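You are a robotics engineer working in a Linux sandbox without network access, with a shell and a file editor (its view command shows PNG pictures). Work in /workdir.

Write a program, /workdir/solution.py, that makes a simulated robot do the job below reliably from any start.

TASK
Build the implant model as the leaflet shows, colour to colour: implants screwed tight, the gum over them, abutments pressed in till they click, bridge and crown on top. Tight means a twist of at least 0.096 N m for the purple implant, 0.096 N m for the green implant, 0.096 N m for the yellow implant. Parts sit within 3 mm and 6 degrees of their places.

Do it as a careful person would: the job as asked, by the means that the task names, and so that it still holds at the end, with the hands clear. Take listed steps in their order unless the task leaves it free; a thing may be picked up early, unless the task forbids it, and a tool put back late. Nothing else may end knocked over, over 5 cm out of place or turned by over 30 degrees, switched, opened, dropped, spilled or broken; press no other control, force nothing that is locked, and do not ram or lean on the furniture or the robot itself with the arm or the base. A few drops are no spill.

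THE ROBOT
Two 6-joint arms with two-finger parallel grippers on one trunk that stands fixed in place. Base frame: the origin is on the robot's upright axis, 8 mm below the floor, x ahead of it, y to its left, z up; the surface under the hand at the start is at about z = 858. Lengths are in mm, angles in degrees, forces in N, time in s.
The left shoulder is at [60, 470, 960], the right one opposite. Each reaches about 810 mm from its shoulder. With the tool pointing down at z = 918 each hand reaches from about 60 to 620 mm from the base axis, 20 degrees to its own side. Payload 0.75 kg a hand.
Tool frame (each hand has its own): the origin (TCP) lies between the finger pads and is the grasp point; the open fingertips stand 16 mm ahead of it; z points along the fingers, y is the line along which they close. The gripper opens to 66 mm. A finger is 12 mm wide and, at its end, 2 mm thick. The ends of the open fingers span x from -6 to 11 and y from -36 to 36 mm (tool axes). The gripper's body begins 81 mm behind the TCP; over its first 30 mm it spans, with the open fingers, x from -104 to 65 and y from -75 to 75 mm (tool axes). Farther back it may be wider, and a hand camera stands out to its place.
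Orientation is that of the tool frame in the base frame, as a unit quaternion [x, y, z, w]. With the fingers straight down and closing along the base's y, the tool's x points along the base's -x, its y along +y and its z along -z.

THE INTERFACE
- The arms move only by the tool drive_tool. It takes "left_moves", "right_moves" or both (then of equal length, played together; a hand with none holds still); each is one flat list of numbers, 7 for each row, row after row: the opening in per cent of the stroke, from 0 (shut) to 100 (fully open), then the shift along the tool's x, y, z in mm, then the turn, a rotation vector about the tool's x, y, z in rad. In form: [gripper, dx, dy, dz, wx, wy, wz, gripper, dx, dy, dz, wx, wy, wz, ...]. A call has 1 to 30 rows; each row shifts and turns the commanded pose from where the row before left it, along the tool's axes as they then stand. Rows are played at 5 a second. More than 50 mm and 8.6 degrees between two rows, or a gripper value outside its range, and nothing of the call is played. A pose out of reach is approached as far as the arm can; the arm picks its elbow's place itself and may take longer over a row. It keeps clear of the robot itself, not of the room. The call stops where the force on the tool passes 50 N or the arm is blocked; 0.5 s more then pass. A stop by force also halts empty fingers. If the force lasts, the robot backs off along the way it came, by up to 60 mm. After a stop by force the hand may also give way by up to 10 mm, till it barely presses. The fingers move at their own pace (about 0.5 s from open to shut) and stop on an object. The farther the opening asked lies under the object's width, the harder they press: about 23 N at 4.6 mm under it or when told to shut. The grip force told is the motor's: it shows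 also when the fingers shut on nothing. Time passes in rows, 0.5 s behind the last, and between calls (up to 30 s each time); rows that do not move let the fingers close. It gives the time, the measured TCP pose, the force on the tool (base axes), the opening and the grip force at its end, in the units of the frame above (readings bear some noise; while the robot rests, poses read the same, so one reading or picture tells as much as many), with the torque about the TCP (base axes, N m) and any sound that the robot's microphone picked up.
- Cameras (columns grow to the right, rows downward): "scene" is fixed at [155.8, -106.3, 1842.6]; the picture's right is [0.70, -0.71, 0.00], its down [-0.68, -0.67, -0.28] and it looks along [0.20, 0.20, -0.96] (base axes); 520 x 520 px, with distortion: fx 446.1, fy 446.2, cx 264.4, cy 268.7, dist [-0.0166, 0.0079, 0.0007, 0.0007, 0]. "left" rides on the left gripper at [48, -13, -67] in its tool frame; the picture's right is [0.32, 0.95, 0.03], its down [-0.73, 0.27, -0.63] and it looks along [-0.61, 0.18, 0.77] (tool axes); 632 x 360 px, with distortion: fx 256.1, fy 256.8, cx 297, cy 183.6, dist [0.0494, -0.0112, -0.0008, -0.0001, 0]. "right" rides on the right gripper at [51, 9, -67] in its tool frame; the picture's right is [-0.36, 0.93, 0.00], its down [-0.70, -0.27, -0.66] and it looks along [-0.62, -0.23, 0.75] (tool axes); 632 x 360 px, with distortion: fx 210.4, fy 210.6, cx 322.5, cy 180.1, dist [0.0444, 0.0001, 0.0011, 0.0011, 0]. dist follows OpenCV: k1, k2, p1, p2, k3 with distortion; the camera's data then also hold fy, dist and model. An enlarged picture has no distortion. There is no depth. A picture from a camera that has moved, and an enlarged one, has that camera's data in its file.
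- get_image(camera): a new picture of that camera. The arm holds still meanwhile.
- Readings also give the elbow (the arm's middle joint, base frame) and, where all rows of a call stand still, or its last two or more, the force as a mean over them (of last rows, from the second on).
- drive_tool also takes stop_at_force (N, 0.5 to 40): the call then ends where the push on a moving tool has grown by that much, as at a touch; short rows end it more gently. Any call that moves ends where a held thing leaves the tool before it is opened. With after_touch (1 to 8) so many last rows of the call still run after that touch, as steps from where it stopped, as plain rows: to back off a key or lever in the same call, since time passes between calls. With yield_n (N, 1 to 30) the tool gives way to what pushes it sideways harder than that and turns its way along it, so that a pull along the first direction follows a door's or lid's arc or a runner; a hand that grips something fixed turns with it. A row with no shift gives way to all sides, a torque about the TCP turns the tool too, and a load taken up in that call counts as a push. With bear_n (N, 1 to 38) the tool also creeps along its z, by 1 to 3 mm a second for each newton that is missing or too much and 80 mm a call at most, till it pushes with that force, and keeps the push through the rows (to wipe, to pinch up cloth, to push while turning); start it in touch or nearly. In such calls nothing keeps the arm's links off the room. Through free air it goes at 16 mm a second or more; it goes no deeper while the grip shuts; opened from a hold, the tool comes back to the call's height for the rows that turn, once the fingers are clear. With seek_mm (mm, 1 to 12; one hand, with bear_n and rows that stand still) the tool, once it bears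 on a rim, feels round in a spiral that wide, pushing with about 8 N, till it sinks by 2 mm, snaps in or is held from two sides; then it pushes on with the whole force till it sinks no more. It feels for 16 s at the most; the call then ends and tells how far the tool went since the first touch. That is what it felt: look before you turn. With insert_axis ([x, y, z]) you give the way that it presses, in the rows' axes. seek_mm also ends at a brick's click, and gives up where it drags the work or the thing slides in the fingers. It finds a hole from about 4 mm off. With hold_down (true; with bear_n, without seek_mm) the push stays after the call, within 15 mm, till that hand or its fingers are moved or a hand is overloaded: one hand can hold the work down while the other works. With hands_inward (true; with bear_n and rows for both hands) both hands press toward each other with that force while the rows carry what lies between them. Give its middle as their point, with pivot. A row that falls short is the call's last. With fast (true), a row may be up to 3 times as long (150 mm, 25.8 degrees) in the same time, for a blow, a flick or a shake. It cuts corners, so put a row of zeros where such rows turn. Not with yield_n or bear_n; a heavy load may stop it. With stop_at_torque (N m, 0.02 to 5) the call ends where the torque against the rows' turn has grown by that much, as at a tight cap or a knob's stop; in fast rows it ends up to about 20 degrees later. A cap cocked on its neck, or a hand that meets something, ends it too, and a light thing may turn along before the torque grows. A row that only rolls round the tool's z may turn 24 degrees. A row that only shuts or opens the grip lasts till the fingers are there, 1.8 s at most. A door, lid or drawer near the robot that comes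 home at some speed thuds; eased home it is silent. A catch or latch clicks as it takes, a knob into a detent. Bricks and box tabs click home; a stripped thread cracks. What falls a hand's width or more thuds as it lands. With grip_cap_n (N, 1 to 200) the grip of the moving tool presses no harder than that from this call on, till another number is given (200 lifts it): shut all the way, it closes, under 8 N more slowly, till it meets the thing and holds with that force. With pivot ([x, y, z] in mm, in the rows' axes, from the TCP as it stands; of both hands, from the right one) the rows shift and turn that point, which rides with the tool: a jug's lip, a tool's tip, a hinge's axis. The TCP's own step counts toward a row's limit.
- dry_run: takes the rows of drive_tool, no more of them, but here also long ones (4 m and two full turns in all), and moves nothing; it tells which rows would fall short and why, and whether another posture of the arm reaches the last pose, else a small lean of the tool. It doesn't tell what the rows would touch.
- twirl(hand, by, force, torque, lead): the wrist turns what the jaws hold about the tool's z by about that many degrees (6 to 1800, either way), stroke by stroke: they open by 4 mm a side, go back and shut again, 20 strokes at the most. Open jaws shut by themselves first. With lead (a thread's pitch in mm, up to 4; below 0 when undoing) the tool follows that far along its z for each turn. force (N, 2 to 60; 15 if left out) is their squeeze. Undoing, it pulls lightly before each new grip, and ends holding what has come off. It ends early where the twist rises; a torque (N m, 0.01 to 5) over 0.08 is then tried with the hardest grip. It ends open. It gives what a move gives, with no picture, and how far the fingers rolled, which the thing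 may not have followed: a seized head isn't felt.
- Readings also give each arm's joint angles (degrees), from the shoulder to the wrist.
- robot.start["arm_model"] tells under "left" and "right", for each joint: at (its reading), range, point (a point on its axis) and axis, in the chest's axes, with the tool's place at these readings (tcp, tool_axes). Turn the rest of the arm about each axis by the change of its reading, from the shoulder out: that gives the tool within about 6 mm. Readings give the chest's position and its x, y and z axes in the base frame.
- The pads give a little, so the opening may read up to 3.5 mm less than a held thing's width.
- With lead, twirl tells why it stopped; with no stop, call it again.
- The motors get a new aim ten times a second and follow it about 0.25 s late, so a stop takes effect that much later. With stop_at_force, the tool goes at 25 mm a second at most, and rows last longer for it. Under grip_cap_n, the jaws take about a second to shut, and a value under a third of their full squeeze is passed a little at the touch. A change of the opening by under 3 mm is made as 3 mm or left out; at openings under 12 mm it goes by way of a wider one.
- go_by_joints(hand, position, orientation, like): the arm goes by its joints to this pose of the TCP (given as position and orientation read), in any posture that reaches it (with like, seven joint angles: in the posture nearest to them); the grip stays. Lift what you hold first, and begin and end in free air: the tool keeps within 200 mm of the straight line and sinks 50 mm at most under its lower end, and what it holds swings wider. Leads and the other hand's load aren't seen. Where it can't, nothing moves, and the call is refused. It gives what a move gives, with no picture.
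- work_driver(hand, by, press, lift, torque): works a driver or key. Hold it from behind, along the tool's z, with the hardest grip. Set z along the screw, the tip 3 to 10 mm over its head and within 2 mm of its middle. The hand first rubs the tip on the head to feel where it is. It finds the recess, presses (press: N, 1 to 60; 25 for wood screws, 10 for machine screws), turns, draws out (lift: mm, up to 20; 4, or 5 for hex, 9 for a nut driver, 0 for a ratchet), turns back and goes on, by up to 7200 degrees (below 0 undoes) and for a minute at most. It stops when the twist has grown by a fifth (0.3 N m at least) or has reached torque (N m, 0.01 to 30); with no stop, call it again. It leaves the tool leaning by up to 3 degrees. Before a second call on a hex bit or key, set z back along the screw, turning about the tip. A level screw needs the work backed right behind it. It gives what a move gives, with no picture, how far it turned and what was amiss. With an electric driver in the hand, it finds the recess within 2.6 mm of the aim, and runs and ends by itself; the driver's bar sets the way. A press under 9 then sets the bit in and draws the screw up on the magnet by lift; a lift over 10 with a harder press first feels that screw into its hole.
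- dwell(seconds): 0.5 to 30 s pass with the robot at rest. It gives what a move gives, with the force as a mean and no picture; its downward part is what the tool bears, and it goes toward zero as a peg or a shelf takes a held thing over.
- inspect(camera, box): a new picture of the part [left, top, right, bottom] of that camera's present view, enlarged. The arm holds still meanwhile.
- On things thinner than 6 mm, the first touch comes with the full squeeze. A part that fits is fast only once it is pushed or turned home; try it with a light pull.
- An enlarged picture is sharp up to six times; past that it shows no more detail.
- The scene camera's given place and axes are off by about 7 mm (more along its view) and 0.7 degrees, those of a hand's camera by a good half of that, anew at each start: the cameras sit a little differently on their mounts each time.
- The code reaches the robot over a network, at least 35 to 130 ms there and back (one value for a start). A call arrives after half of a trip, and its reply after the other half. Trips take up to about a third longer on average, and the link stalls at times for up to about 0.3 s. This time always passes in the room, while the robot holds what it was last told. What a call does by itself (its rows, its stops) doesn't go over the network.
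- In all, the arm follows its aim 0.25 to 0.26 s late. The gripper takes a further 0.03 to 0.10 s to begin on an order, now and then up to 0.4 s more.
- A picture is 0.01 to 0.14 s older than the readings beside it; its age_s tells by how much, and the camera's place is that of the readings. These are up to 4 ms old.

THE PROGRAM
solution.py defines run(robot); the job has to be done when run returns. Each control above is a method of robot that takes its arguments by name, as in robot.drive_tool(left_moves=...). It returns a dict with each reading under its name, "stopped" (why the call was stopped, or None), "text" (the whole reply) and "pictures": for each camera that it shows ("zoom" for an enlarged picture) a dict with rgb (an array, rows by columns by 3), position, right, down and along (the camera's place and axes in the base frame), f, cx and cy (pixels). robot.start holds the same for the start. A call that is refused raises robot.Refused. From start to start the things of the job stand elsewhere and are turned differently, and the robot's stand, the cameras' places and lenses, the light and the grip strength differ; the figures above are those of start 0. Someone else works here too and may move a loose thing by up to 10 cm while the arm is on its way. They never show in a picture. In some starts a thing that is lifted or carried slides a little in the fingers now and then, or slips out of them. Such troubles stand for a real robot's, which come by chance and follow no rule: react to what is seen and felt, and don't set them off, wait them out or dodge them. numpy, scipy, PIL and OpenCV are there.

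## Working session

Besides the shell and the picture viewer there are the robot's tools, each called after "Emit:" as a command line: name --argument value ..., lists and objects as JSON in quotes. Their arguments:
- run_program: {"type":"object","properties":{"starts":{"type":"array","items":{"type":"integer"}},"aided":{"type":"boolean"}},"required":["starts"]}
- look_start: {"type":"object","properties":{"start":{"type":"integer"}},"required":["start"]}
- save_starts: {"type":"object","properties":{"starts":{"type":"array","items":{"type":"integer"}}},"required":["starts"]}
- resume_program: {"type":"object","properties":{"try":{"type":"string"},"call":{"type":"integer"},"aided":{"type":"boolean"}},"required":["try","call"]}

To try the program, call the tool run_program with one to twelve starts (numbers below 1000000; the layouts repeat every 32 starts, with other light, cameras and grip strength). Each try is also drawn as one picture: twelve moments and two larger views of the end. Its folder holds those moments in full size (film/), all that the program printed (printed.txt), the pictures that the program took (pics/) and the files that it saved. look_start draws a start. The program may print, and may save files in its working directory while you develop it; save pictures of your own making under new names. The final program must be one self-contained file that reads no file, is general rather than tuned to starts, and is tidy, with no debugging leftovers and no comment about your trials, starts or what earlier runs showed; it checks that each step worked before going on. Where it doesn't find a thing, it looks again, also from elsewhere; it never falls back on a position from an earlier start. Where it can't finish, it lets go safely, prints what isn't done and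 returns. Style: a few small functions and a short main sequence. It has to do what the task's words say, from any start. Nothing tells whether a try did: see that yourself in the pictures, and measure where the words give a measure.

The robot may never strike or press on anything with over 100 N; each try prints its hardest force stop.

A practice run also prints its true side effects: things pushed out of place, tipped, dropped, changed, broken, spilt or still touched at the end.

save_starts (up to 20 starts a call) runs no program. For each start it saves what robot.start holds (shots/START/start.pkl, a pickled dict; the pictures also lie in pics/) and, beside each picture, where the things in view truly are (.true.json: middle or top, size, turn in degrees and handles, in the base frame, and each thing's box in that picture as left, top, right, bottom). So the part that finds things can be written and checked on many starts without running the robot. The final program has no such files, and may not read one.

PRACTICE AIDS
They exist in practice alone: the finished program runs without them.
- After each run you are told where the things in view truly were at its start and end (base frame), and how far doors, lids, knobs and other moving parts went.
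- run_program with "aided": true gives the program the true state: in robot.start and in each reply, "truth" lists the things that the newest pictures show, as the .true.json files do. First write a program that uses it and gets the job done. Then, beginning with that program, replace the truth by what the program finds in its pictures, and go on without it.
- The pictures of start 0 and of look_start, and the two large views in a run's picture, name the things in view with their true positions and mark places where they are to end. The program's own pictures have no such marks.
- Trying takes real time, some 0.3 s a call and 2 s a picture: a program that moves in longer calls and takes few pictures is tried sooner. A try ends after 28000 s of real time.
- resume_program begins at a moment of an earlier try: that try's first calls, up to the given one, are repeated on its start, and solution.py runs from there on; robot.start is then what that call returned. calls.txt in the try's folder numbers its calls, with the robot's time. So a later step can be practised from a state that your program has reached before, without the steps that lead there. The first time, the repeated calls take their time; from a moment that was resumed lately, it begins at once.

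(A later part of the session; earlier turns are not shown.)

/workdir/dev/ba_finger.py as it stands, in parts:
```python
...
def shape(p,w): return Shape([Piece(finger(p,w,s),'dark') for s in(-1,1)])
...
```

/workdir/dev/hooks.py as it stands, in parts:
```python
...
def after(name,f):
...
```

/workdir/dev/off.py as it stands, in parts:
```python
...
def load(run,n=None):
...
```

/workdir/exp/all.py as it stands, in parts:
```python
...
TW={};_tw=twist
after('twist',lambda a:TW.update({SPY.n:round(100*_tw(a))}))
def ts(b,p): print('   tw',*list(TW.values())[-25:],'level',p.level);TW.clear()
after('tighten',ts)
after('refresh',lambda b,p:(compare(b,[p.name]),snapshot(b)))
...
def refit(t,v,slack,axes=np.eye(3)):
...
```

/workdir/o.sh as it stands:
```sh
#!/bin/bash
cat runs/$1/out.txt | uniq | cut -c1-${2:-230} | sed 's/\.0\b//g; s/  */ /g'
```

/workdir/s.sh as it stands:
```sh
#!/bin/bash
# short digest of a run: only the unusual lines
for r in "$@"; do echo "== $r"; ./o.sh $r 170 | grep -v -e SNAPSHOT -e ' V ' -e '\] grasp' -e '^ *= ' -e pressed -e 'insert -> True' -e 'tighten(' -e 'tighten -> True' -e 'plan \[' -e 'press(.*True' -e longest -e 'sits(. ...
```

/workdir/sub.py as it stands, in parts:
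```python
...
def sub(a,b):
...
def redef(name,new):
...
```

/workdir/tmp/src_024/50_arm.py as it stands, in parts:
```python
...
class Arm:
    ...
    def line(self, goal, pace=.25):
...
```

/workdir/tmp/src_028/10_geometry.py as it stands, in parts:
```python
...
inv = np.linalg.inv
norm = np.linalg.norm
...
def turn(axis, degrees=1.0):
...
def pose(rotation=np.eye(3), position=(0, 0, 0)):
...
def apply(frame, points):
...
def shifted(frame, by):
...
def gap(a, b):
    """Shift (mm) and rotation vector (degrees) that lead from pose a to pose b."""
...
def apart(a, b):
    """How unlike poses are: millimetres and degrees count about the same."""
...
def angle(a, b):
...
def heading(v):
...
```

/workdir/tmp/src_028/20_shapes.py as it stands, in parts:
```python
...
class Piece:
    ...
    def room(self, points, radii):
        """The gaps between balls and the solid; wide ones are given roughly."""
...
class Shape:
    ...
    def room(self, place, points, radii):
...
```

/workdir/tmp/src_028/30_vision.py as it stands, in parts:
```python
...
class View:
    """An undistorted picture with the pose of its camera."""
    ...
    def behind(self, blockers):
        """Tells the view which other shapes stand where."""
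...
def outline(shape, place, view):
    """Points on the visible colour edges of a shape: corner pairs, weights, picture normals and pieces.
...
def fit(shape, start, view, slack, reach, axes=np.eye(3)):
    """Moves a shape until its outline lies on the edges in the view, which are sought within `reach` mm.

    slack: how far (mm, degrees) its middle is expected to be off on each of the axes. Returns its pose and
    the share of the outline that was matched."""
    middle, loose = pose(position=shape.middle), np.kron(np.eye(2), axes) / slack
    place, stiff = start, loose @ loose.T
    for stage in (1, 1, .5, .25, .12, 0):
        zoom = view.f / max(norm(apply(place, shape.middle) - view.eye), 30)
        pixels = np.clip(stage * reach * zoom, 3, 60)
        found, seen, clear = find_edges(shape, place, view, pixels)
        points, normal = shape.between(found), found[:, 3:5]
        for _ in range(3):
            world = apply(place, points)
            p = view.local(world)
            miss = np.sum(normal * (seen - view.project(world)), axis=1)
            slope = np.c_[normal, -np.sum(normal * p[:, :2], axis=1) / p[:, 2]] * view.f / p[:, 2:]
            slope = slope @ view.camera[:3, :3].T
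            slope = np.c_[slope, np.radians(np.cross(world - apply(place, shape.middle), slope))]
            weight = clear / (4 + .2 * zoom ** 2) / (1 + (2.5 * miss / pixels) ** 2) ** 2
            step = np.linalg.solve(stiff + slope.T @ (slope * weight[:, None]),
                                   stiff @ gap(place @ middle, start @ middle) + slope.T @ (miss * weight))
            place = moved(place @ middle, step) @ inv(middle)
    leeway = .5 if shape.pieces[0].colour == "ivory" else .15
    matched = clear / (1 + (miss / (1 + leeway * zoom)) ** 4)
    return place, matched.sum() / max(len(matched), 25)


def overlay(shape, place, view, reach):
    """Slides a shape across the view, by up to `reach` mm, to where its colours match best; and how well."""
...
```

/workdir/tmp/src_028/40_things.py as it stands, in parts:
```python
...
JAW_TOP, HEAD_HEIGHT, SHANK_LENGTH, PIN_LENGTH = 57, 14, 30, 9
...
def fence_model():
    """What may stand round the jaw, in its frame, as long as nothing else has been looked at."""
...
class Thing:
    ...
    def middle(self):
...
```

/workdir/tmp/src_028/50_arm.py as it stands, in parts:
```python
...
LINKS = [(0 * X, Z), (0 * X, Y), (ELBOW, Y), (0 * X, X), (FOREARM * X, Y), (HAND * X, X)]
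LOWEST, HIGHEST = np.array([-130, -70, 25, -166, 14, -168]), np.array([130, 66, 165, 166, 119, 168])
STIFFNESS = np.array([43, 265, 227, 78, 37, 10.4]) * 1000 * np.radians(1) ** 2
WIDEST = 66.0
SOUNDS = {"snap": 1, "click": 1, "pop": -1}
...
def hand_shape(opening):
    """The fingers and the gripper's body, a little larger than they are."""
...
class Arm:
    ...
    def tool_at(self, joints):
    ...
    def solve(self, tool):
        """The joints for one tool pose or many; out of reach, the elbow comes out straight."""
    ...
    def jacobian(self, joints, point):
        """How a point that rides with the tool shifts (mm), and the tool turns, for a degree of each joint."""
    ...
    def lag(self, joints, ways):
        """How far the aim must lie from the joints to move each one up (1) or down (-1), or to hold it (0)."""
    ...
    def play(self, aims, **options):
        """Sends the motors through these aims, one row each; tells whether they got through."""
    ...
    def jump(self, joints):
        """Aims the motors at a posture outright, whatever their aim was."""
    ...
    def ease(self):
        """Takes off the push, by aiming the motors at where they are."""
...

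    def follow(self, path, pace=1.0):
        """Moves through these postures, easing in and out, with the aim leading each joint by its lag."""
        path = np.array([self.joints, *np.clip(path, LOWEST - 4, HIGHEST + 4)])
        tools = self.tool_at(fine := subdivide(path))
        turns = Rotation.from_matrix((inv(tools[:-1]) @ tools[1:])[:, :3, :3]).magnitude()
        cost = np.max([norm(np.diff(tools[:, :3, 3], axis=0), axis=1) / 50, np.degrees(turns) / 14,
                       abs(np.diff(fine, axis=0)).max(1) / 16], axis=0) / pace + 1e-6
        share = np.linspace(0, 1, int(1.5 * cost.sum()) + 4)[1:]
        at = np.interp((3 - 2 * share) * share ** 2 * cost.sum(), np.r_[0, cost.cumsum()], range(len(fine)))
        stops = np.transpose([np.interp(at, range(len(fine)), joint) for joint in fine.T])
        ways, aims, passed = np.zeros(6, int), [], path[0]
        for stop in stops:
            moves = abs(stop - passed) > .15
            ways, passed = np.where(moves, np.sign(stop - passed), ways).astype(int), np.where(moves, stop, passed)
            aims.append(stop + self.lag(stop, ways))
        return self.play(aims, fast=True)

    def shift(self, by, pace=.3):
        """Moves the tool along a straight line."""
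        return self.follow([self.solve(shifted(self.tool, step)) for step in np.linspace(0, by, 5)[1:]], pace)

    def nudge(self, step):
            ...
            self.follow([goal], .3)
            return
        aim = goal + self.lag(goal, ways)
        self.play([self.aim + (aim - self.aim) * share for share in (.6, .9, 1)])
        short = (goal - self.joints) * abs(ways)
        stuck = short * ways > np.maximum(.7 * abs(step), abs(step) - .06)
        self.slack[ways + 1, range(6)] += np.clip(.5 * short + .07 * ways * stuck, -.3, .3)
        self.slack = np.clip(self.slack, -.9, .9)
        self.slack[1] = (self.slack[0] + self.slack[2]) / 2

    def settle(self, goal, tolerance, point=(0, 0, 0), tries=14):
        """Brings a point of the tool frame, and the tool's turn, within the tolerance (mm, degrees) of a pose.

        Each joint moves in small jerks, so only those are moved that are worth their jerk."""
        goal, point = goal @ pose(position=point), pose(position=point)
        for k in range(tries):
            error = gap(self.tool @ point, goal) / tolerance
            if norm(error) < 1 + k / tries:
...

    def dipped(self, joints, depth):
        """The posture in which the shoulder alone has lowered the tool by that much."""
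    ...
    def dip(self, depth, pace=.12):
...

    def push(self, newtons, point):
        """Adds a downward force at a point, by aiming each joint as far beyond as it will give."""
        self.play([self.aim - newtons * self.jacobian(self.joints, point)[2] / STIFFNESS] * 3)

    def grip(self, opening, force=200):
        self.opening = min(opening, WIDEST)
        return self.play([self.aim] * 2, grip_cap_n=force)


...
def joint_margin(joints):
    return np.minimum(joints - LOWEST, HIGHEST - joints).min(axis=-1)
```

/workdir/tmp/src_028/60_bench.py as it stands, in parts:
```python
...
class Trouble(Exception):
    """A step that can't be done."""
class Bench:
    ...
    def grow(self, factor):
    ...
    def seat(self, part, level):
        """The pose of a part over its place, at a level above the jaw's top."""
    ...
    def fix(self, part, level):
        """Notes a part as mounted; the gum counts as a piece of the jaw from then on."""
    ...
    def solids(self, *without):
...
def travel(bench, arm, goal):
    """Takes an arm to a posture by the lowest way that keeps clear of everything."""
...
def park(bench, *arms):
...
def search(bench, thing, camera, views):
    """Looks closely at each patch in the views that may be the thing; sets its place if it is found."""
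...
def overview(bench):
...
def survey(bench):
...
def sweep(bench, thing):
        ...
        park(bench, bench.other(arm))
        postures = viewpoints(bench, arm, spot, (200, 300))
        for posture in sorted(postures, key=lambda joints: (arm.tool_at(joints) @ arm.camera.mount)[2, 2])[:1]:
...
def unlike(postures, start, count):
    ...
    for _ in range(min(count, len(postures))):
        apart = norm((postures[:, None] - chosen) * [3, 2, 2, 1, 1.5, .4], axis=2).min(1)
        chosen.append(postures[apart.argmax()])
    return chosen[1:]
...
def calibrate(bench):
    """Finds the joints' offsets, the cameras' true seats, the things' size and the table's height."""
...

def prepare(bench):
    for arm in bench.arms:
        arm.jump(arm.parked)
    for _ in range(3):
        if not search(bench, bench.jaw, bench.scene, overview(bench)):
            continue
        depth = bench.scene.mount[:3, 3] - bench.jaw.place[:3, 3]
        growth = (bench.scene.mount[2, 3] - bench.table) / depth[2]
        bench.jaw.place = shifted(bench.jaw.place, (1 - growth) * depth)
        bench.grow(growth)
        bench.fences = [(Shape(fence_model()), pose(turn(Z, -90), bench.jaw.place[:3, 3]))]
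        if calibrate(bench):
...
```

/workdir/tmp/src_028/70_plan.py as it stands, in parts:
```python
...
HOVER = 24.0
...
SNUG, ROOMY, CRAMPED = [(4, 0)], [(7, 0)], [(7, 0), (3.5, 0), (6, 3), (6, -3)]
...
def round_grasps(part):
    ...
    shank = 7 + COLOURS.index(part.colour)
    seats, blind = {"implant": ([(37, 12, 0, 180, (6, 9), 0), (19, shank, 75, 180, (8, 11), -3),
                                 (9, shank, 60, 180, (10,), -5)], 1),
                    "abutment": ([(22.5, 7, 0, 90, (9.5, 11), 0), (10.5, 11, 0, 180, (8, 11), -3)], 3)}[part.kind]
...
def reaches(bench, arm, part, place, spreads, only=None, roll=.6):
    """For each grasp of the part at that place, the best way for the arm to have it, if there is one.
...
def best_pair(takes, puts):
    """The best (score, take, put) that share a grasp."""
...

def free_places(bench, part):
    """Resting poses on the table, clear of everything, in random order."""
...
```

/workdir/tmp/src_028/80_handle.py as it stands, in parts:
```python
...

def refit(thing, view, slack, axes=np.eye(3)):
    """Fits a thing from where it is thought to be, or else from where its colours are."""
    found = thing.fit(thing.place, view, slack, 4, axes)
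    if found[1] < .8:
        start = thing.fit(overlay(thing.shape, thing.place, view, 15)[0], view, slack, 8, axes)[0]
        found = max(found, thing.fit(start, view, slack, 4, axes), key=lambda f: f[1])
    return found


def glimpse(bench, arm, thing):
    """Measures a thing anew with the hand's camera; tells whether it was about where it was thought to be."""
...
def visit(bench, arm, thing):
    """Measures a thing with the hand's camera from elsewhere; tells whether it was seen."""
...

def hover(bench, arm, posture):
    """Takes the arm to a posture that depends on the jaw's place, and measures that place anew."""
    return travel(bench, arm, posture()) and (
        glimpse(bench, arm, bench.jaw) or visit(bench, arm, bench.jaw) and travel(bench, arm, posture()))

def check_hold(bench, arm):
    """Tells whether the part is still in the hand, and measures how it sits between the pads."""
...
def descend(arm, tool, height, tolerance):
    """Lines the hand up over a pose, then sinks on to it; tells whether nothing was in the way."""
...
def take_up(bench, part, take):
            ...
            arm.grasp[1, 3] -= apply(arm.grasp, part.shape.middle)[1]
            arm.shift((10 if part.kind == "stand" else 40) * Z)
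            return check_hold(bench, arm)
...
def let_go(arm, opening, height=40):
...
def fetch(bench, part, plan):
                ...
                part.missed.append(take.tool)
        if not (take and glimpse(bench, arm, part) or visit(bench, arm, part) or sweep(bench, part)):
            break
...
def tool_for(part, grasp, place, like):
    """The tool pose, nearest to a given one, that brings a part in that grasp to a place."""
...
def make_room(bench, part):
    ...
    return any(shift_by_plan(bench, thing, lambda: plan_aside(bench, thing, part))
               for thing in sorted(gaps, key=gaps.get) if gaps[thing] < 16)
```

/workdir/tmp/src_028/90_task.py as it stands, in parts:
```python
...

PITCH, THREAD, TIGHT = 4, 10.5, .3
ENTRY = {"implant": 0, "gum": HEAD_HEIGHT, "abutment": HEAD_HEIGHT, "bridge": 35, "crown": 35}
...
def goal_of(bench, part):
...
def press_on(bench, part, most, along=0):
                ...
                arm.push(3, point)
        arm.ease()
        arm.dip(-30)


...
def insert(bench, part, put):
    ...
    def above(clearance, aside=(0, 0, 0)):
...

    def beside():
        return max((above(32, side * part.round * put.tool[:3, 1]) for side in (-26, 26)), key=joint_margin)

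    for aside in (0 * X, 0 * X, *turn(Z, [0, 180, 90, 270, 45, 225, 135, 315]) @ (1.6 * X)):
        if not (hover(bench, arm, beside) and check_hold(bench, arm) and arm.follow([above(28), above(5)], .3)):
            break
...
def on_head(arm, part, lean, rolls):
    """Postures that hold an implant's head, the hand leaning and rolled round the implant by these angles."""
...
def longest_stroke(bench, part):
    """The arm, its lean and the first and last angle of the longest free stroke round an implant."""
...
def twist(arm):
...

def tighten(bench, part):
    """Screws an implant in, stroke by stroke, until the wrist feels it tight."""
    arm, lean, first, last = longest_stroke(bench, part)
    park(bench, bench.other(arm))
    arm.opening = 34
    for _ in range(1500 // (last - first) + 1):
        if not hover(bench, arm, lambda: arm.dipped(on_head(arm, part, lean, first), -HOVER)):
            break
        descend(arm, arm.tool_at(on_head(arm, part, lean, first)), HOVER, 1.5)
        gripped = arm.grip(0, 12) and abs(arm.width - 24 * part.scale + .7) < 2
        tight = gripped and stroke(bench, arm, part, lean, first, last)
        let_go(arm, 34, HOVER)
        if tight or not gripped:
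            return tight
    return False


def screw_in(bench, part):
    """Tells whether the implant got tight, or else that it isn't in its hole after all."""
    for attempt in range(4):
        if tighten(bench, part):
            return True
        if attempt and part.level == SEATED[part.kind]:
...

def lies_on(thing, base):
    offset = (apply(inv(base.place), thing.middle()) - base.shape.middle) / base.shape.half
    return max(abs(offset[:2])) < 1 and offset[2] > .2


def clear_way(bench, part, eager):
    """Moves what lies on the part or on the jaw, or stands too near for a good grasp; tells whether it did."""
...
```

```bash
cd /workdir; python - <<'EOF'
from sub import *
sub("LOWEST, HIGHEST = np.array([-130, -70, 25, -166, 14, -168]), np.array([130, 66, 165, 166, 119, 168])",
    "LOWEST, HIGHEST = np.array([-130, -70, 31, -166, 14, -168]), np.array([130, 66, 161, 166, 119, 168])\nLEEWAY = np.array([1, 1, 2, 1, 1, 1])")
sub("np.clip(path, LOWEST - 4, HIGHEST + 4)","np.clip(path, LOWEST - 4 * LEEWAY, HIGHEST + 4 * LEEWAY)")
sub("return np.minimum(joints - LOWEST, HIGHEST - joints).min(axis=-1)","return np.min(np.minimum(joints - LOWEST, HIGHEST - joints) / LEEWAY, axis=-1)")
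sub('''    def shift(self, by, pace=.3):
        """Moves the tool along a straight line."""
        return self.follow([self.solve(shifted(self.tool, step)) for step in np.linspace(0, by, 5)[1:]], pace)
''','''    def rise(self, height):
        """Lifts the tool, in a straight line if that is within reach."""
        path = np.array([self.solve(shifted(self.tool, step * Z)) for step in np.linspace(0, height, 5)[1:]])
        return self.follow(path, .3) if joint_margin(path).min() > -4 else self.dip(-height, .3)
''')
sub('arm.shift((10 if part.kind == "stand" else 40) * Z)','arm.rise(10 if part.kind == "stand" else 40)')
sub('''        aim = goal + self.lag(goal, ways)
        self.play([self.aim + (aim - self.aim) * share for share in (.6, .9, 1)])
        short = (goal - self.joints) * abs(ways)
        stuck = short * ways > np.maximum(.7 * abs(step), abs(step) - .06)
        self.slack[ways + 1, range(6)] += np.clip(.5 * short + .07 * ways * stuck, -.3, .3)
        self.slack = np.clip(self.slack, -.9, .9)
        self.slack[1] = (self.slack[0] + self.slack[2]) / 2
''','''        aim = goal + self.lag(goal, ways)
        self.play([self.aim + (aim - self.aim) * share for share in (.6, .9, 1)])
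        gone = self.joints - goal + step
        for way in (-1, 1):
            miss = aim - self.joints - self.lag(self.joints, np.full(6, way))
            stuck = (ways == way) & (gone * way < np.minimum(.3 * abs(step), .06))
            told = (ways == way) | (gone * way > .12)
            self.slack[way + 1] += np.clip(.5 * miss * told + .07 * way * stuck, -.3, .3)
        self.slack = np.clip(self.slack, -MOST_SLACK, MOST_SLACK)
        self.slack[1] = (self.slack[0] + self.slack[2]) / 2
''')
sub("WIDEST = 66.0","MOST_SLACK = np.array([.2, .8, .7, .6, .6, .3])\nWIDEST = 66.0")
sub('''        goal, point = goal @ pose(position=point), pose(position=point)
''','''        goal, point = goal @ pose(position=point), pose(position=point)
        self.slack *= .8
''')
sub('''    def follow(self, path, pace=1.0):
        """Moves through these postures, easing in and out, with the aim leading each joint by its lag."""''',
'''    def follow(self, path, pace=1.0, newtons=0):
        """Eases through these postures, the aim leading each joint by its lag, pressing down with that force."""''')
sub("aims.append(stop + self.lag(stop, ways))","aims.append(stop + self.lag(stop, ways) + self.give(stop, newtons, self.tool[:3, 3]))")
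sub('''    def push(self, newtons, point):
        """Adds a downward force at a point, by aiming each joint as far beyond as it will give."""
        self.play([self.aim - newtons * self.jacobian(self.joints, point)[2] / STIFFNESS] * 3)
''','''    def give(self, joints, newtons, point):
        """How far beyond each joint must be aimed to press down at a point with that force."""
        return -newtons * self.jacobian(joints, point)[2] / STIFFNESS if newtons else 0

    def push(self, newtons, point):
        self.play([self.aim + self.give(self.joints, newtons, point)] * 3)
''')
sub('''"implant": ([(37, 12, 0, 180, (6, 9), 0), (19, shank, 75, 180, (8, 11), -3),
                                 (9, shank, 60, 180, (10,), -5)], 1),''','''"implant": ([(37, 12, 0, 180, (6, 9), 0), (40, 12, 0, 60, (10.5,), -3),
                                 (19, shank, 75, 180, (8, 11), -3), (9, shank, 60, 180, (10,), -5)], 1),''')
sub("for thing in sorted(gaps, key=gaps.get) if gaps[thing] < 16)","for thing in sorted(gaps, key=gaps.get) if gaps[thing] < 16 and not lies_on(part, thing))")
redef('lies_on','')
sub('''def free_places(bench, part):''','''def lies_on(thing, base):
    offset = (apply(inv(base.place), thing.middle()) - base.shape.middle) / base.shape.half
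    return max(abs(offset[:2])) < 1 and offset[2] > .2


def free_places(bench, part):''')
redef('prepare','''def prepare(bench):
    for arm in bench.arms:
        arm.jump(arm.parked)
    for scale in (.96, .92, 1, .88, 1.04, .94, .98):
        bench.grow(scale / bench.jaw.scale)
        if search(bench, bench.jaw, bench.scene, overview(bench)):
            bench.fences = [(Shape(fence_model()), pose(turn(Z, -90), bench.jaw.place[:3, 3]))]
            if calibrate(bench):
                return survey(bench)
    raise Trouble("the jaw model was not seen well enough")
''')
sub('''def glimpse(bench, arm, thing):''','''def visible(bench, arm, joints, thing):
    """How many points of a thing's outline the hand's camera would see from a posture."""
    tool = arm.tool_at(joints)
    hand = [(hand_shape(round(arm.width)), tool)] + ([(arm.held.shape, tool @ arm.grasp)] if arm.held else [])
    view = View(arm.camera.whole, tool @ arm.camera.mount, 1).behind(hand + bench.solids(thing, arm, arm.held))
    return len(outline(thing.shape, thing.place, view)[0])


def glimpse(bench, arm, thing):''')
EOF
python build.py all; cd dev; python - <<'EOF'
from off import *
for run in ('028_start11','028_start5','028_start14'):
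  fs=sorted(int(re.findall(r'(\d+)\.pkl',f)[0]) for f in glob.glob('/workdir/runs/%s/state_*.pkl'%run))
  txt=open('/workdir/runs/%s/out.txt'%run).read();done=set()
  for n,name in re.findall(r'\[(\d+) \d+s\] insert\(([a-z ]+) <',txt):
    if name in done: continue
    done.add(name)
    b=load(run,int(n));p=b.things[name];g=goal_of(b,p)
    takes={a:reaches(b,a,p,p.place,CRAMPED) for a in b.arms};puts={a:reaches(b,a,p,g,SNUG,roll=.1) for a in b.arms}
    _,take,put=max((best_pair(takes[a],puts[a]) for a in b.arms),key=lambda x:x[0])
    if take is None: print(run,name,None);continue
    a=take.arm;a.held=p;a.grasp=inv(take.tool)@p.place;a.width=take.width
    tool=tool_for(p,a.grasp,b.seat(p,ENTRY[p.kind]-3),put.tool)
    out=[]
    for side in (-80,-55,-26,0,26,55,80):
        q=a.dipped(a.solve(shifted(tool,side*put.tool[:3,1])),-35)
        out.append('%3d%s'%(visible(b,a,q,b.jaw),' ' if joint_margin(q)>0 else '!'))
    print(run,name,'lean %.0f cam %s'%(180-angle(tool[:3,2],Z),'up' if tool[2,0]>0 else 'down'),*out)
EOF
```

```text
028_start11 yellow implant lean 68 cam down 190  112    5    0    0    0    0 
028_start11 purple implant lean 45 cam down 202  198  165  139  110   99   76 
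028_start11 green implant lean 67 cam down   0    0    0   39   84  144  141 
028_start11 gum lean 1 cam down 125   72   36   14   46   72   68 
028_start11 yellow abutment lean 75 cam down 124  145  177  153  142  145  153!
028_start11 purple abutment lean 75 cam down  74   90  142  163  165  126  120 
028_start11 green abutment lean 75 cam down   0   10   45   53   53   55   62 
028_start11 bridge lean 40 cam down 139  121   92   89   69   46   55 
028_start11 crown lean 20 cam up  99  117   88   80   84   84  101 
028_start5 yellow implant lean 52 cam down 328  338  325  298  211  109   49 
028_start5 purple implant lean 68 cam down 176  158  108   94   68   61   67 
028_start5 green implant lean 68 cam down 117  139  106  104   83   72   60 
028_start5 gum lean 20 cam down 104  106   86   27    0   22   57 
028_start5 yellow abutment lean 75 cam down   0!   0    0    0   13   60   53 
028_start5 purple abutment lean 60 cam down   0    0    2   31   71   85  183!
028_start5 green abutment lean 74 cam down  47!  52   79   66   59   76   60 
028_start5 bridge lean 20 cam down 150  111   74   54    0   25   62 
028_start5 crown lean 40 cam up  48   84   72   50   45   46   46!
028_start14 yellow implant lean 82 cam down 226  224  130   45    0    0    0 
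028_start14 purple implant lean 52 cam down 240  266  266  183  135  101  100 
028_start14 green implant lean 83 cam down 153! 153! 175  103   71   83   39 
028_start14 gum lean 30 cam up 131   87   45   12   52   96!  79!
028_start14 yellow abutment lean 76 cam down  17   33   58  121  143  151! 149!
028_start14 purple abutment lean 75 cam down   4   50   87   88   99  115  119 
028_start14 green abutment lean 75 cam down  94!  91  118  129  143  107  102 
028_start14 bridge lean 10 cam up  76!  60!  39   35   69  118  136 
028_start14 crown lean 0 cam up 100!  93   93  119  133  143  139 
```

```bash
cd /workdir; python - <<'EOF'
from sub import *
redef('viewpoints','''def free(bench, arm, postures, gap):
    """Those of the postures that are within reach and that far from everything."""
    postures = postures[joint_margin(postures) > 0][:500]
    if len(postures):
        postures = postures[np.minimum(*bench.room(arm, postures, arm.opening, [arm.held], arm.load())) > gap]
    return postures


def viewpoints(bench, arm, target, distances):
    """Free postures in which the hand's camera faces the target."""
    random = np.random.default_rng(0)
    facing = Rotation.random(20000, rng=random).as_matrix()
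    eyes = target - facing[:, :, 2] * random.uniform(*distances, (len(facing), 1))
    tools = pose(facing @ turn(X, -12), eyes) @ inv(arm.camera.mount)
    postures = arm.solve(tools[(facing[:, 2, 2] < -.5) & (tools[:, 2, 2] < -.4)])
    return free(bench, arm, postures[joint_margin(postures) > 3], 22)
'''.replace("gap)","distance)").replace("> gap]","> distance]"))
redef('visit','''def visit(bench, arm, thing, near):
    """Measures a thing from a posture with a good view, close to a given one; tells whether it was seen."""
    tool = arm.tool_at(near)
    beside = np.array([arm.solve(shifted(tool, side * tool[:3, 1])) for side in range(-75, 76, 25)])
    postures = [near, *free(bench, arm, beside, 10), *viewpoints(bench, arm, thing.middle(), (150, 240))[:40]]
    postures.sort(key=lambda joints: norm((joints - near) * SWEEP) - min(visible(bench, arm, joints, thing), 140))
    return any(travel(bench, arm, joints) and glimpse(bench, arm, thing) for joints in postures[:15:5])
''')
sub("apart = norm((postures[:, None] - chosen) * [3, 2, 2, 1, 1.5, .4], axis=2).min(1)\n        chosen.append(postures[apart.argmax()])","chosen.append(postures[norm((postures[:, None] - chosen) * SWEEP, axis=2).min(1).argmax()])")
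sub("LEEWAY = np.array([1, 1, 2, 1, 1, 1])","LEEWAY, SWEEP = np.array([1, 1, 2, 1, 1, 1]), np.array([3, 2, 2, 1, 1.5, .4])")
redef('hover','''def hover(bench, arm, posture):
    """Measures the jaw's place anew and takes the arm to a posture that depends on it."""
    return visit(bench, arm, bench.jaw, posture()) and travel(bench, arm, posture())
''')
sub("or visit(bench, arm, part) or","or visit(bench, arm, part, arm.joints) or")
sub('''    leeway = .5 if shape.pieces[0].colour == "ivory" else .15
    matched = clear / (1 + (miss / (1 + leeway * zoom)) ** 4)
    return place, matched.sum() / max(len(matched), 25)''','''    leeway, enough = {"ivory": (.5, 25), "bone": (.15, 90)}.get(shape.pieces[0].colour, (.15, 25))
    matched = clear / (1 + (miss / (1 + leeway * zoom)) ** 4)
    return place, matched.sum() / max(len(matched), enough)''')
redef('refit','''def refit(thing, view, slack, axes=np.eye(3)):
    """Fits a thing from where it is thought to be, or else from where its colours are."""
    found = thing.fit(thing.place, view, slack, 4, axes)
    if found[1] > .8:
        return found
    start = thing.fit(overlay(thing.shape, thing.place, view, 15)[0], view, slack, 8, axes)[0]
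    other = thing.fit(start, view, slack, 4, axes)
    return other if other[1] > found[1] + .1 else found
''')
sub('''    def beside():
        return max((above(32, side * part.round * put.tool[:3, 1]) for side in (-26, 26)), key=joint_margin)

''','')
sub("if not (hover(bench, arm, beside) and check_hold(bench, arm) and arm.follow([above(28), above(5)], .3)):","if not (hover(bench, arm, lambda: above(32)) and check_hold(bench, arm) and arm.follow([above(5)], .3)):")
redef('stroke','''def is_tight(felt):
    """Whether the twists felt in the firm grip show the stop, or have stayed high for longer than its run-up."""
    return felt[-1] > 1.3 * TIGHT or min(felt[-2:]) > TIGHT or len(felt) > 22 and np.mean(felt[-10:]) > .65 * TIGHT


def stroke(bench, arm, part, lean, roll, last):
    """Turns the gripped implant on, bearing down so that the jaw stays put; tells whether it is tight."""
    felt = []
    while roll < last:
        near = part.level < 2.5 - SHANK_LENGTH
        step = min(48 if not near else 8 if not felt else 1.5 if felt[-1] < TIGHT else .7, last - roll)
        bench.fix(part, max(part.level - PITCH * step / 360, -SHANK_LENGTH))
        if not arm.follow(on_head(arm, part, lean, np.linspace(roll, roll + step, 7)[1:]), .8, 6) or arm.width < 15:
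            break
        roll += step
        if twist(arm) > (.25 if felt else .6) * TIGHT and near:
            felt.append(twist(arm))
            if len(felt) == 1:
                arm.grip(0)
            elif is_tight(felt):
                return True
        elif felt:
            felt.clear()
            arm.grip(0, LIGHT_GRIP)
    return False
''')
sub("PITCH, THREAD, TIGHT = 4, 10.5, .3","PITCH, THREAD, TIGHT, LIGHT_GRIP = 4, 10.5, .3, 15")
sub("gripped = arm.grip(0, 12) and","gripped = arm.grip(0, LIGHT_GRIP) and")
sub('''        let_go(arm, 34, HOVER)
''','''        arm.ease()
        let_go(arm, 34, HOVER)
''')
EOF
grep -n "is_tight\|^def stroke" src/90_task.py | head
cat exp/all.py > exp/t.py; cat >> exp/t.py <<'EOF'
RESUME='/workdir/runs/028_start5/state_85.pkl'
def ts2(b,a,p,*x):
    print('   stroke',*list(TW.values())[-40:],'level %.1f'%p.level,'hand z %.1f'%(apply(inv(p.place),apply(a.tool,[3.3,0,10.5]))[2]/p.scale),'w',a.width,a.reply[a.name+'_grip_force'],'jaw',short(b.jaw.place));TW.clear()
after('stroke',ts2)
_mount=mount
def mount(b,p):
    if p.kind!='implant': raise Trouble('end')
    _mount(b,p)
EOF
python build.py t; awk '$1>=600 && $1<=657' runs/028_start5/moves.txt | cut -c1-100 | awk 'NR%5==0'
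```

```text
117:def is_tight(felt):
122:def stroke(bench, arm, part, lean, roll, last):
136:            elif is_tight(felt):
604 follow stroke r [451.1, 4.4, 927.5] [50.6 42.  53.5 -0.3 63.7  1.2] 22.4 F [-3.2, -3.4, -0.6] [0
609 follow stroke r [451.7, 4.5, 928.3] [ 54.8  48.9  40.3 -13.8  76.7  46. ] 21.8 F [-12.3, -19.2, 
614 follow stroke r [451.2, 5.4, 928.3] [ 55.4  50.8  36.6 -15.3  79.9  52. ] 21.6 F [5.6, 7.3, 4.2]
619 follow stroke r [450.9, 5.8, 928.5] [ 55.8  54.6  29.4 -16.4  85.4  58.8] 22.3 F [-12.8, -22.1, 
624 follow travel r [453.7, 4.1, 952.7] [ 44.1  57.1  20.5  19.4  91.4 -67.1] 34.3 F [-3.7, -2.6, 0.
630 follow nudge r [450.4, 3.0, 928.9] [ 43.7  60.5  18.5  21.3  93.3 -66.5] 34.0 F [10.5, 8.2, 9.9]
635 grip tighten r [451.8, -0.0, 928.3] [ 43.5  59.7  20.   20.8  92.9 -67.1] 22.4 F [5.3, 3.7, 10.5
640 follow stroke r [455.0, 4.4, 927.9] [ 45.3  49.1  40.4  15.7  76.2 -51.6] 21.1 F [20.7, 18.6, 3.
645 follow stroke r [454.4, 3.3, 928.2] [ 46.1  46.8  44.5  13.5  72.7 -44. ] 21.6 F [17.7, 16.6, 4.
650 follow stroke r [456.3, 2.2, 928.2] [ 46.5  45.   48.   11.5  69.1 -36.1] 21.6 F [19.5, 17.4, 2.
655 follow stroke r [454.4, 3.7, 930.1] [ 48.2  43.3  50.7   7.   66.2 -20.8] 17.4 F [14.3, 14.5, 4.
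```

Emit:
resume_program --try "028_start5" --call 85 --aided true

```text
start 5: the program ran to its end; ended at 1302 s after 774 calls; force stops 0; side effects: none; picture: runs/029_start5/film.png
truly, at the start (base frame, mm): gum mask middle [509.0, -274.0, 860.0], turned 13.0 degrees; single crown middle [460.0, 287.0, 869.0], turned 103.0 degrees; dental bridge middle [398.0, 211.0, 869.0], turned -5.0 degrees; purple implant middle [399.0, 80.0, 863.0], turned 44.0 degrees; green implant middle [355.0, 283.0, 863.0], turned 129.0 degrees; yellow implant middle [457.0, 358.0, 863.0], turned 45.0 degrees; green abutment middle [392.0, -288.0, 862.0], turned 110.0 degrees; yellow abutment middle [480.0, -218.0, 866.0], turned -50.0 degrees; purple abutment middle [606.0, -76.0, 862.0], turned 124.0 degrees; implant stand middle [406.0, 129.0, 870.0], turned -75.0 degrees; jawbone model middle [451.0, -35.0, 880.0], turned -80.0 degrees; abutment stand middle [496.0, -177.0, 863.0], turned -73.0 degrees; implant model leaflet middle [662.0, 147.0, 978.0], turned -88.0 degrees; end lamp lower arm middle [741.0, -99.0, 1131.0], turned to 0.0 degrees (shut -30.0, open 30.0)
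truly, at the end (base frame, mm): gum mask middle [509.0, -274.0, 860.0], turned 13.0 degrees; single crown middle [460.0, 287.0, 869.0], turned 103.0 degrees; dental bridge middle [398.0, 211.0, 869.0], turned -5.0 degrees; purple implant middle [448.0, -18.0, 899.0], turned 96.0 degrees; green implant middle [446.0, -96.0, 899.0], turned 110.0 degrees; yellow implant middle [450.0, 22.0, 899.0], turned 164.0 degrees; green abutment middle [392.0, -288.0, 862.0], turned 110.0 degrees; yellow abutment middle [480.0, -218.0, 866.0], turned -50.0 degrees; purple abutment middle [606.0, -76.0, 862.0], turned 124.0 degrees; implant stand middle [415.0, 154.0, 870.0], turned -87.0 degrees; jawbone model middle [448.0, -37.0, 880.0], turned -92.0 degrees
truly, parts that move: end lamp lower arm turns from -30 (shut) to 30 (open) degrees: 0 at the start, 0 to 0 on the way, 0 at the end; end lamp swivel turns from -70 (shut) to 70 (open) degrees: 0 at the start, 0 to 0 on the way, 0 at the end; teaching lamp swivel turns from -70 (shut) to 70 (open) degrees: -0 at the start, -0 to -0 on the way, -0 at the end; syringe screw plunger turns from 0 (shut) to 360 (open) degrees: -0 at the start, -0 to -0 on the way, -0 at the end; syringe screw plunger turns from 0 (shut) to 360 (open) degrees: -0 at the start, -0 to -0 on the way, -0 at the end
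VERDICT 6 0
```

```bash
cd /workdir; ls runs | tail -3; ./s.sh 029_start5 | cut -c1-210 | head -70
```

```text
028_start7
028_start8
029_start5
== 029_start5
@85yi  stroke 4 0 8 level -21.1 hand z 34.2 w 21.6 13.9 jaw [449.9 -38.3 856. ] t0.3/139 h-80.5
 stroke 2 4 4 level -22.7 hand z 36.8 w 21.3 13.3 jaw [449. -37.2 855.9] t0.3/144 h-80.3
 stroke 0 0 10 level -24.3 hand z 38.6 w 21.4 14 jaw [448.2 -35.6 855.8] t0.3/138 h-79.7
 stroke 1 3 5 level -25.9 hand z 39.1 w 21.4 13.1 jaw [447.7 -34.7 855.8] t0.3/141 h-79.4
 stroke 2 -5 6 level -27.5 hand z 38.5 w 21.6 12.7 jaw [446.3 -33.2 855.8] t0.3/132 h-78.6
 stroke 6 3 3 10 2 4 2 3 1 -3 2 4 -1 3 4 1 4 4 level -29.1 hand z 37.9 w 21.3 14.1 jaw [445.3 -31.7 855.8] t0.3/140 h-78.2
 stroke 5 6 6 6 9 5 6 5 -2 7 3 1 5 6 6 4 9 6 level -30 hand z 37 w 21.6 12.5 jaw [443.7 -29.8 856.2] t0.3/134 h-77.5
 stroke 4 1 6 0 0 -2 4 0 9 1 3 2 2 3 2 -3 5 14 level -30 hand z 38.5 w 21.3 14.1 jaw [442.9 -28.9 855.7] t0.3/137 h-77.1
 stroke 14 12 15 12 12 9 9 0 18 6 5 6 0 2 12 19 21 25 21 20 14 19 15 14 15 5 9 level -30 hand z 37.1 w 22.4 14.6 jaw [442.2 -28. 855.9] t0.3/144 h-76.8
 <331 drive_tool> stopped in row 2 (left hand): the held thing left the tool; the commanded pose is now the measured one 
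 stroke 1 7 14 17 15 16 7 6 -2 level -30 hand z 37.3 w 0 18.7 jaw [441.9 -27.9 855.7] t0.3/147 h-76.8
 stroke 6 5 12 22 32 26 32 35 level -30 hand z 37.3 w 21.7 23.9 jaw [448.8 -38.4 855.8] t0.3/143 h-80.7
@354pi  [360 531s] plan_aside(tall stand purple implant) -> (<-0 left [409. 125. 890.] t0 o59 w45> <-0 left [409. 150. 890.] t0 o53 w45>)
 [362 538s] plan_aside(tall stand purple implant) -> (<2 left [410. 126. 890.] t0 o59 w45> <-0 left [423. 147. 890.] t0 o53 w45>)
 stroke 1 -1 3 level -20.9 hand z 32.5 w 21.3 13.7 jaw [448.3 -38.3 856.2] t0.1/129 h-80.3
 stroke 1 5 2 level -22.3 hand z 29.2 w 21.6 13.8 jaw [447.6 -38.9 855.9] t0.1/-104 h-80.4
 [448 675s] descend(right [442.1 -20.5 936.4] t165/114 h-66.4 24.00 1.50) -> False
 stroke 4 -2 4 level -23.8 hand z 44.7 w 21.1 14.5 jaw [445.7 -40.1 856. ] t0.1/-115 h-79.9
 stroke -1 3 6 level -25.2 hand z 41.2 w 21.1 12.8 jaw [445.8 -39.5 856. ] t0.1/-149 h-80
 stroke 4 -1 5 level -26.6 hand z 38.3 w 21.3 13.1 jaw [445.5 -40.4 855.9] t0.1/-86 h-80.3
 stroke 4 -2 1 0 7 7 level -28 hand z 37.8 w 21.6 12.6 jaw [445.7 -40.6 855.9] t0.1/-112 h-80.3
 stroke 2 4 1 2 7 2 3 1 -1 3 4 3 -1 4 1 10 level -29.5 hand z 36.3 w 21.3 12.5 jaw [445.2 -40.5 855.8] t0.1/-102 h-80.1
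 stroke 4 3 0 8 5 3 2 0 2 6 0 3 4 6 7 8 level -30 hand z 36.6 w 21.6 13.3 jaw [443.9 -41.7 855.9] t0.1/-105 h-79.8
 stroke 8 9 7 7 13 16 22 34 23 28 29 27 26 27 26 22 14 16 15 14 10 4 0 3 15 20 24 25 27 24 16 19 16 19 18 12 14 12 2 level -30 hand z 36.5 w 22.4 15.2 jaw [443. -42.
 stroke 16 20 26 27 24 25 21 23 18 17 15 11 16 13 13 15 6 3 13 15 8 -1 5 7 13 11 -1 2 7 level -30 hand z 36.1 w 19.5 13.4 jaw [441.8 -43.7 856.1] t0.1/-112 h-81.6
 stroke 1 18 17 9 2 -4 9 16 19 22 18 22 25 21 13 -2 8 12 12 -3 3 4 level -30 hand z 36.4 w 17.6 13.2 jaw [443.3 -43.3 855.9] t0.1/-114 h-83.6
 <683 drive_tool> stopped in row 6 (right hand): the held thing left the tool; the commanded pose is now the measured one 
 stroke 2 18 30 37 level -30 hand z 38.2 w 21 24 jaw [449.6 -40.1 856. ] t0.1/-109 h-89.4
@701gi  stroke 2 -2 6 7 7 1 2 level -23.1 hand z 38.2 w 21.3 13.9 jaw [447.7 -41. 855.2] t0.1/-13 h-89.9
 stroke 2 3 1 8 5 7 2 level -26.6 hand z 40.5 w 21.1 13.6 jaw [447.1 -41.4 855.4] t0.1/-41 h-90.4
 stroke 6 7 6 5 3 6 8 6 5 1 7 5 5 0 6 4 6 5 2 10 2 3 4 7 8 4 6 4 4 7 level -30 hand z 38.9 w 21.3 13.6 jaw [446.5 -41.7 855.2] t0.1/-29 h-91
 stroke 8 4 6 4 6 8 6 9 6 6 7 4 6 5 7 7 5 7 2 7 17 21 21 24 24 20 24 28 33 31 level -30 hand z 40.3 w 21 23.5 jaw [445.4 -42.7 855.6] t0/-5 h-91.6
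Stopped: end. Not done: gum, yellow abutment, purple abutment, green abutment, bridge, crown.
VERDICT ['gum', 'bridge', 'crown', 'yellow abutment', 'purple abutment', 'green abutment'] 0
real 1502.2266330718994
```

```bash
cd /workdir; python - <<'EOF'
from sub import *
redef('is_tight','')
redef('stroke','''def stroke(bench, arm, part, lean, roll, last):
    """Turns the gripped implant on, bearing down so that the jaw stays put, in small steps near the end.

    Returns how sure it is to be tight: 2 for a hard stop, 1 for a stiff stretch, on which the pads may slip."""
    stiff = []
    while roll < last and len(stiff) < 9:
        near = part.level < 2 - SHANK_LENGTH
        step = min(48 if not near else 6 if not stiff else 2 if stiff[-1] < TIGHT else .7, last - roll)
        bench.fix(part, max(part.level - PITCH * step / 360, -SHANK_LENGTH))
        if not arm.follow(on_head(arm, part, lean, np.linspace(roll, roll + step, 7)[1:]), .8, 5):
            break
        if arm.width < 24 * part.scale - 4:
            break
        roll, stiff = roll + step, stiff + [twist(arm)] if near and twist(arm) > STIFF else []
        if stiff and (min(stiff[-2:]) > TIGHT or stiff[-1] > 1.3 * TIGHT):
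            return 2
    return int(len(stiff) > 4 and max(stiff) > (STIFF + TIGHT) / 2)
''')
redef('tighten','''def tighten(bench, part):
    """Screws an implant in, stroke by stroke, until it is felt tight in more than one grip."""
    arm, lean, first, last = longest_stroke(bench, part)
    park(bench, bench.other(arm))
    arm.opening, sure, before = 34, 0, bench.jaw.place
    for _ in range(1500 // (last - first) + 4):
        start = max(first, -20) if sure else first
        if not hover(bench, arm, lambda: arm.dipped(on_head(arm, part, lean, start), -HOVER)):
            break
        jaw_turned, before = gap(bench.jaw.place, before)[5] > 4, bench.jaw.place
        if sure and jaw_turned:
            return True
        descend(arm, arm.tool_at(on_head(arm, part, lean, start)), HOVER, 1.2)
        gripped = arm.grip(0) and abs(arm.width - 24 * part.scale + 1) < 2.2
        felt = gripped and stroke(bench, arm, part, lean, start, last)
        sure = felt and sure + felt
        arm.ease()
        let_go(arm, 34, HOVER)
        if sure > 2 or not gripped:
            break
    return sure > 2
''')
sub("PITCH, THREAD, TIGHT, LIGHT_GRIP = 4, 10.5, .3, 15","PITCH, THREAD = 4, 10.5\nSTIFF, TIGHT = .12, .3  # N m at the wrist's motor, of which about .05 is its own friction")
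sub('''    def grip(self, opening, force=200):
        self.opening = min(opening, WIDEST)
        return self.play([self.aim] * 2, grip_cap_n=force)''','''    def grip(self, opening):
        self.opening = min(opening, WIDEST)
        return self.play([self.aim] * 2)''')
EOF
python - <<'EOF'
s=open('/workdir/exp/all.py').read()
s=s.replace("""def ts(b,p): print('   tw',*list(TW.values())[-25:],'level',p.level);TW.clear()
after('tighten',ts)""","""_stroke=stroke
def stroke(b,a,p,*x):
    r=_stroke(b,a,p,*x)
    if r or max(TW.values(),default=0)>15: print('   tw',*list(TW.values())[-14:],'->',r,'level %.1f'%p.level,'z %.0f'%(apply(inv(p.place),apply(a.tool,[3.3,0,10.5]))[2]/p.scale),'w',a.width,'jaw',b.jaw.place[:2,3],'%.1f'%heading(b.jaw.place[:,0]))
    TW.clear();return r""")
open('/workdir/exp/all.py','w').write(s)
EOF
python build.py all
```

```text
(no output)
```

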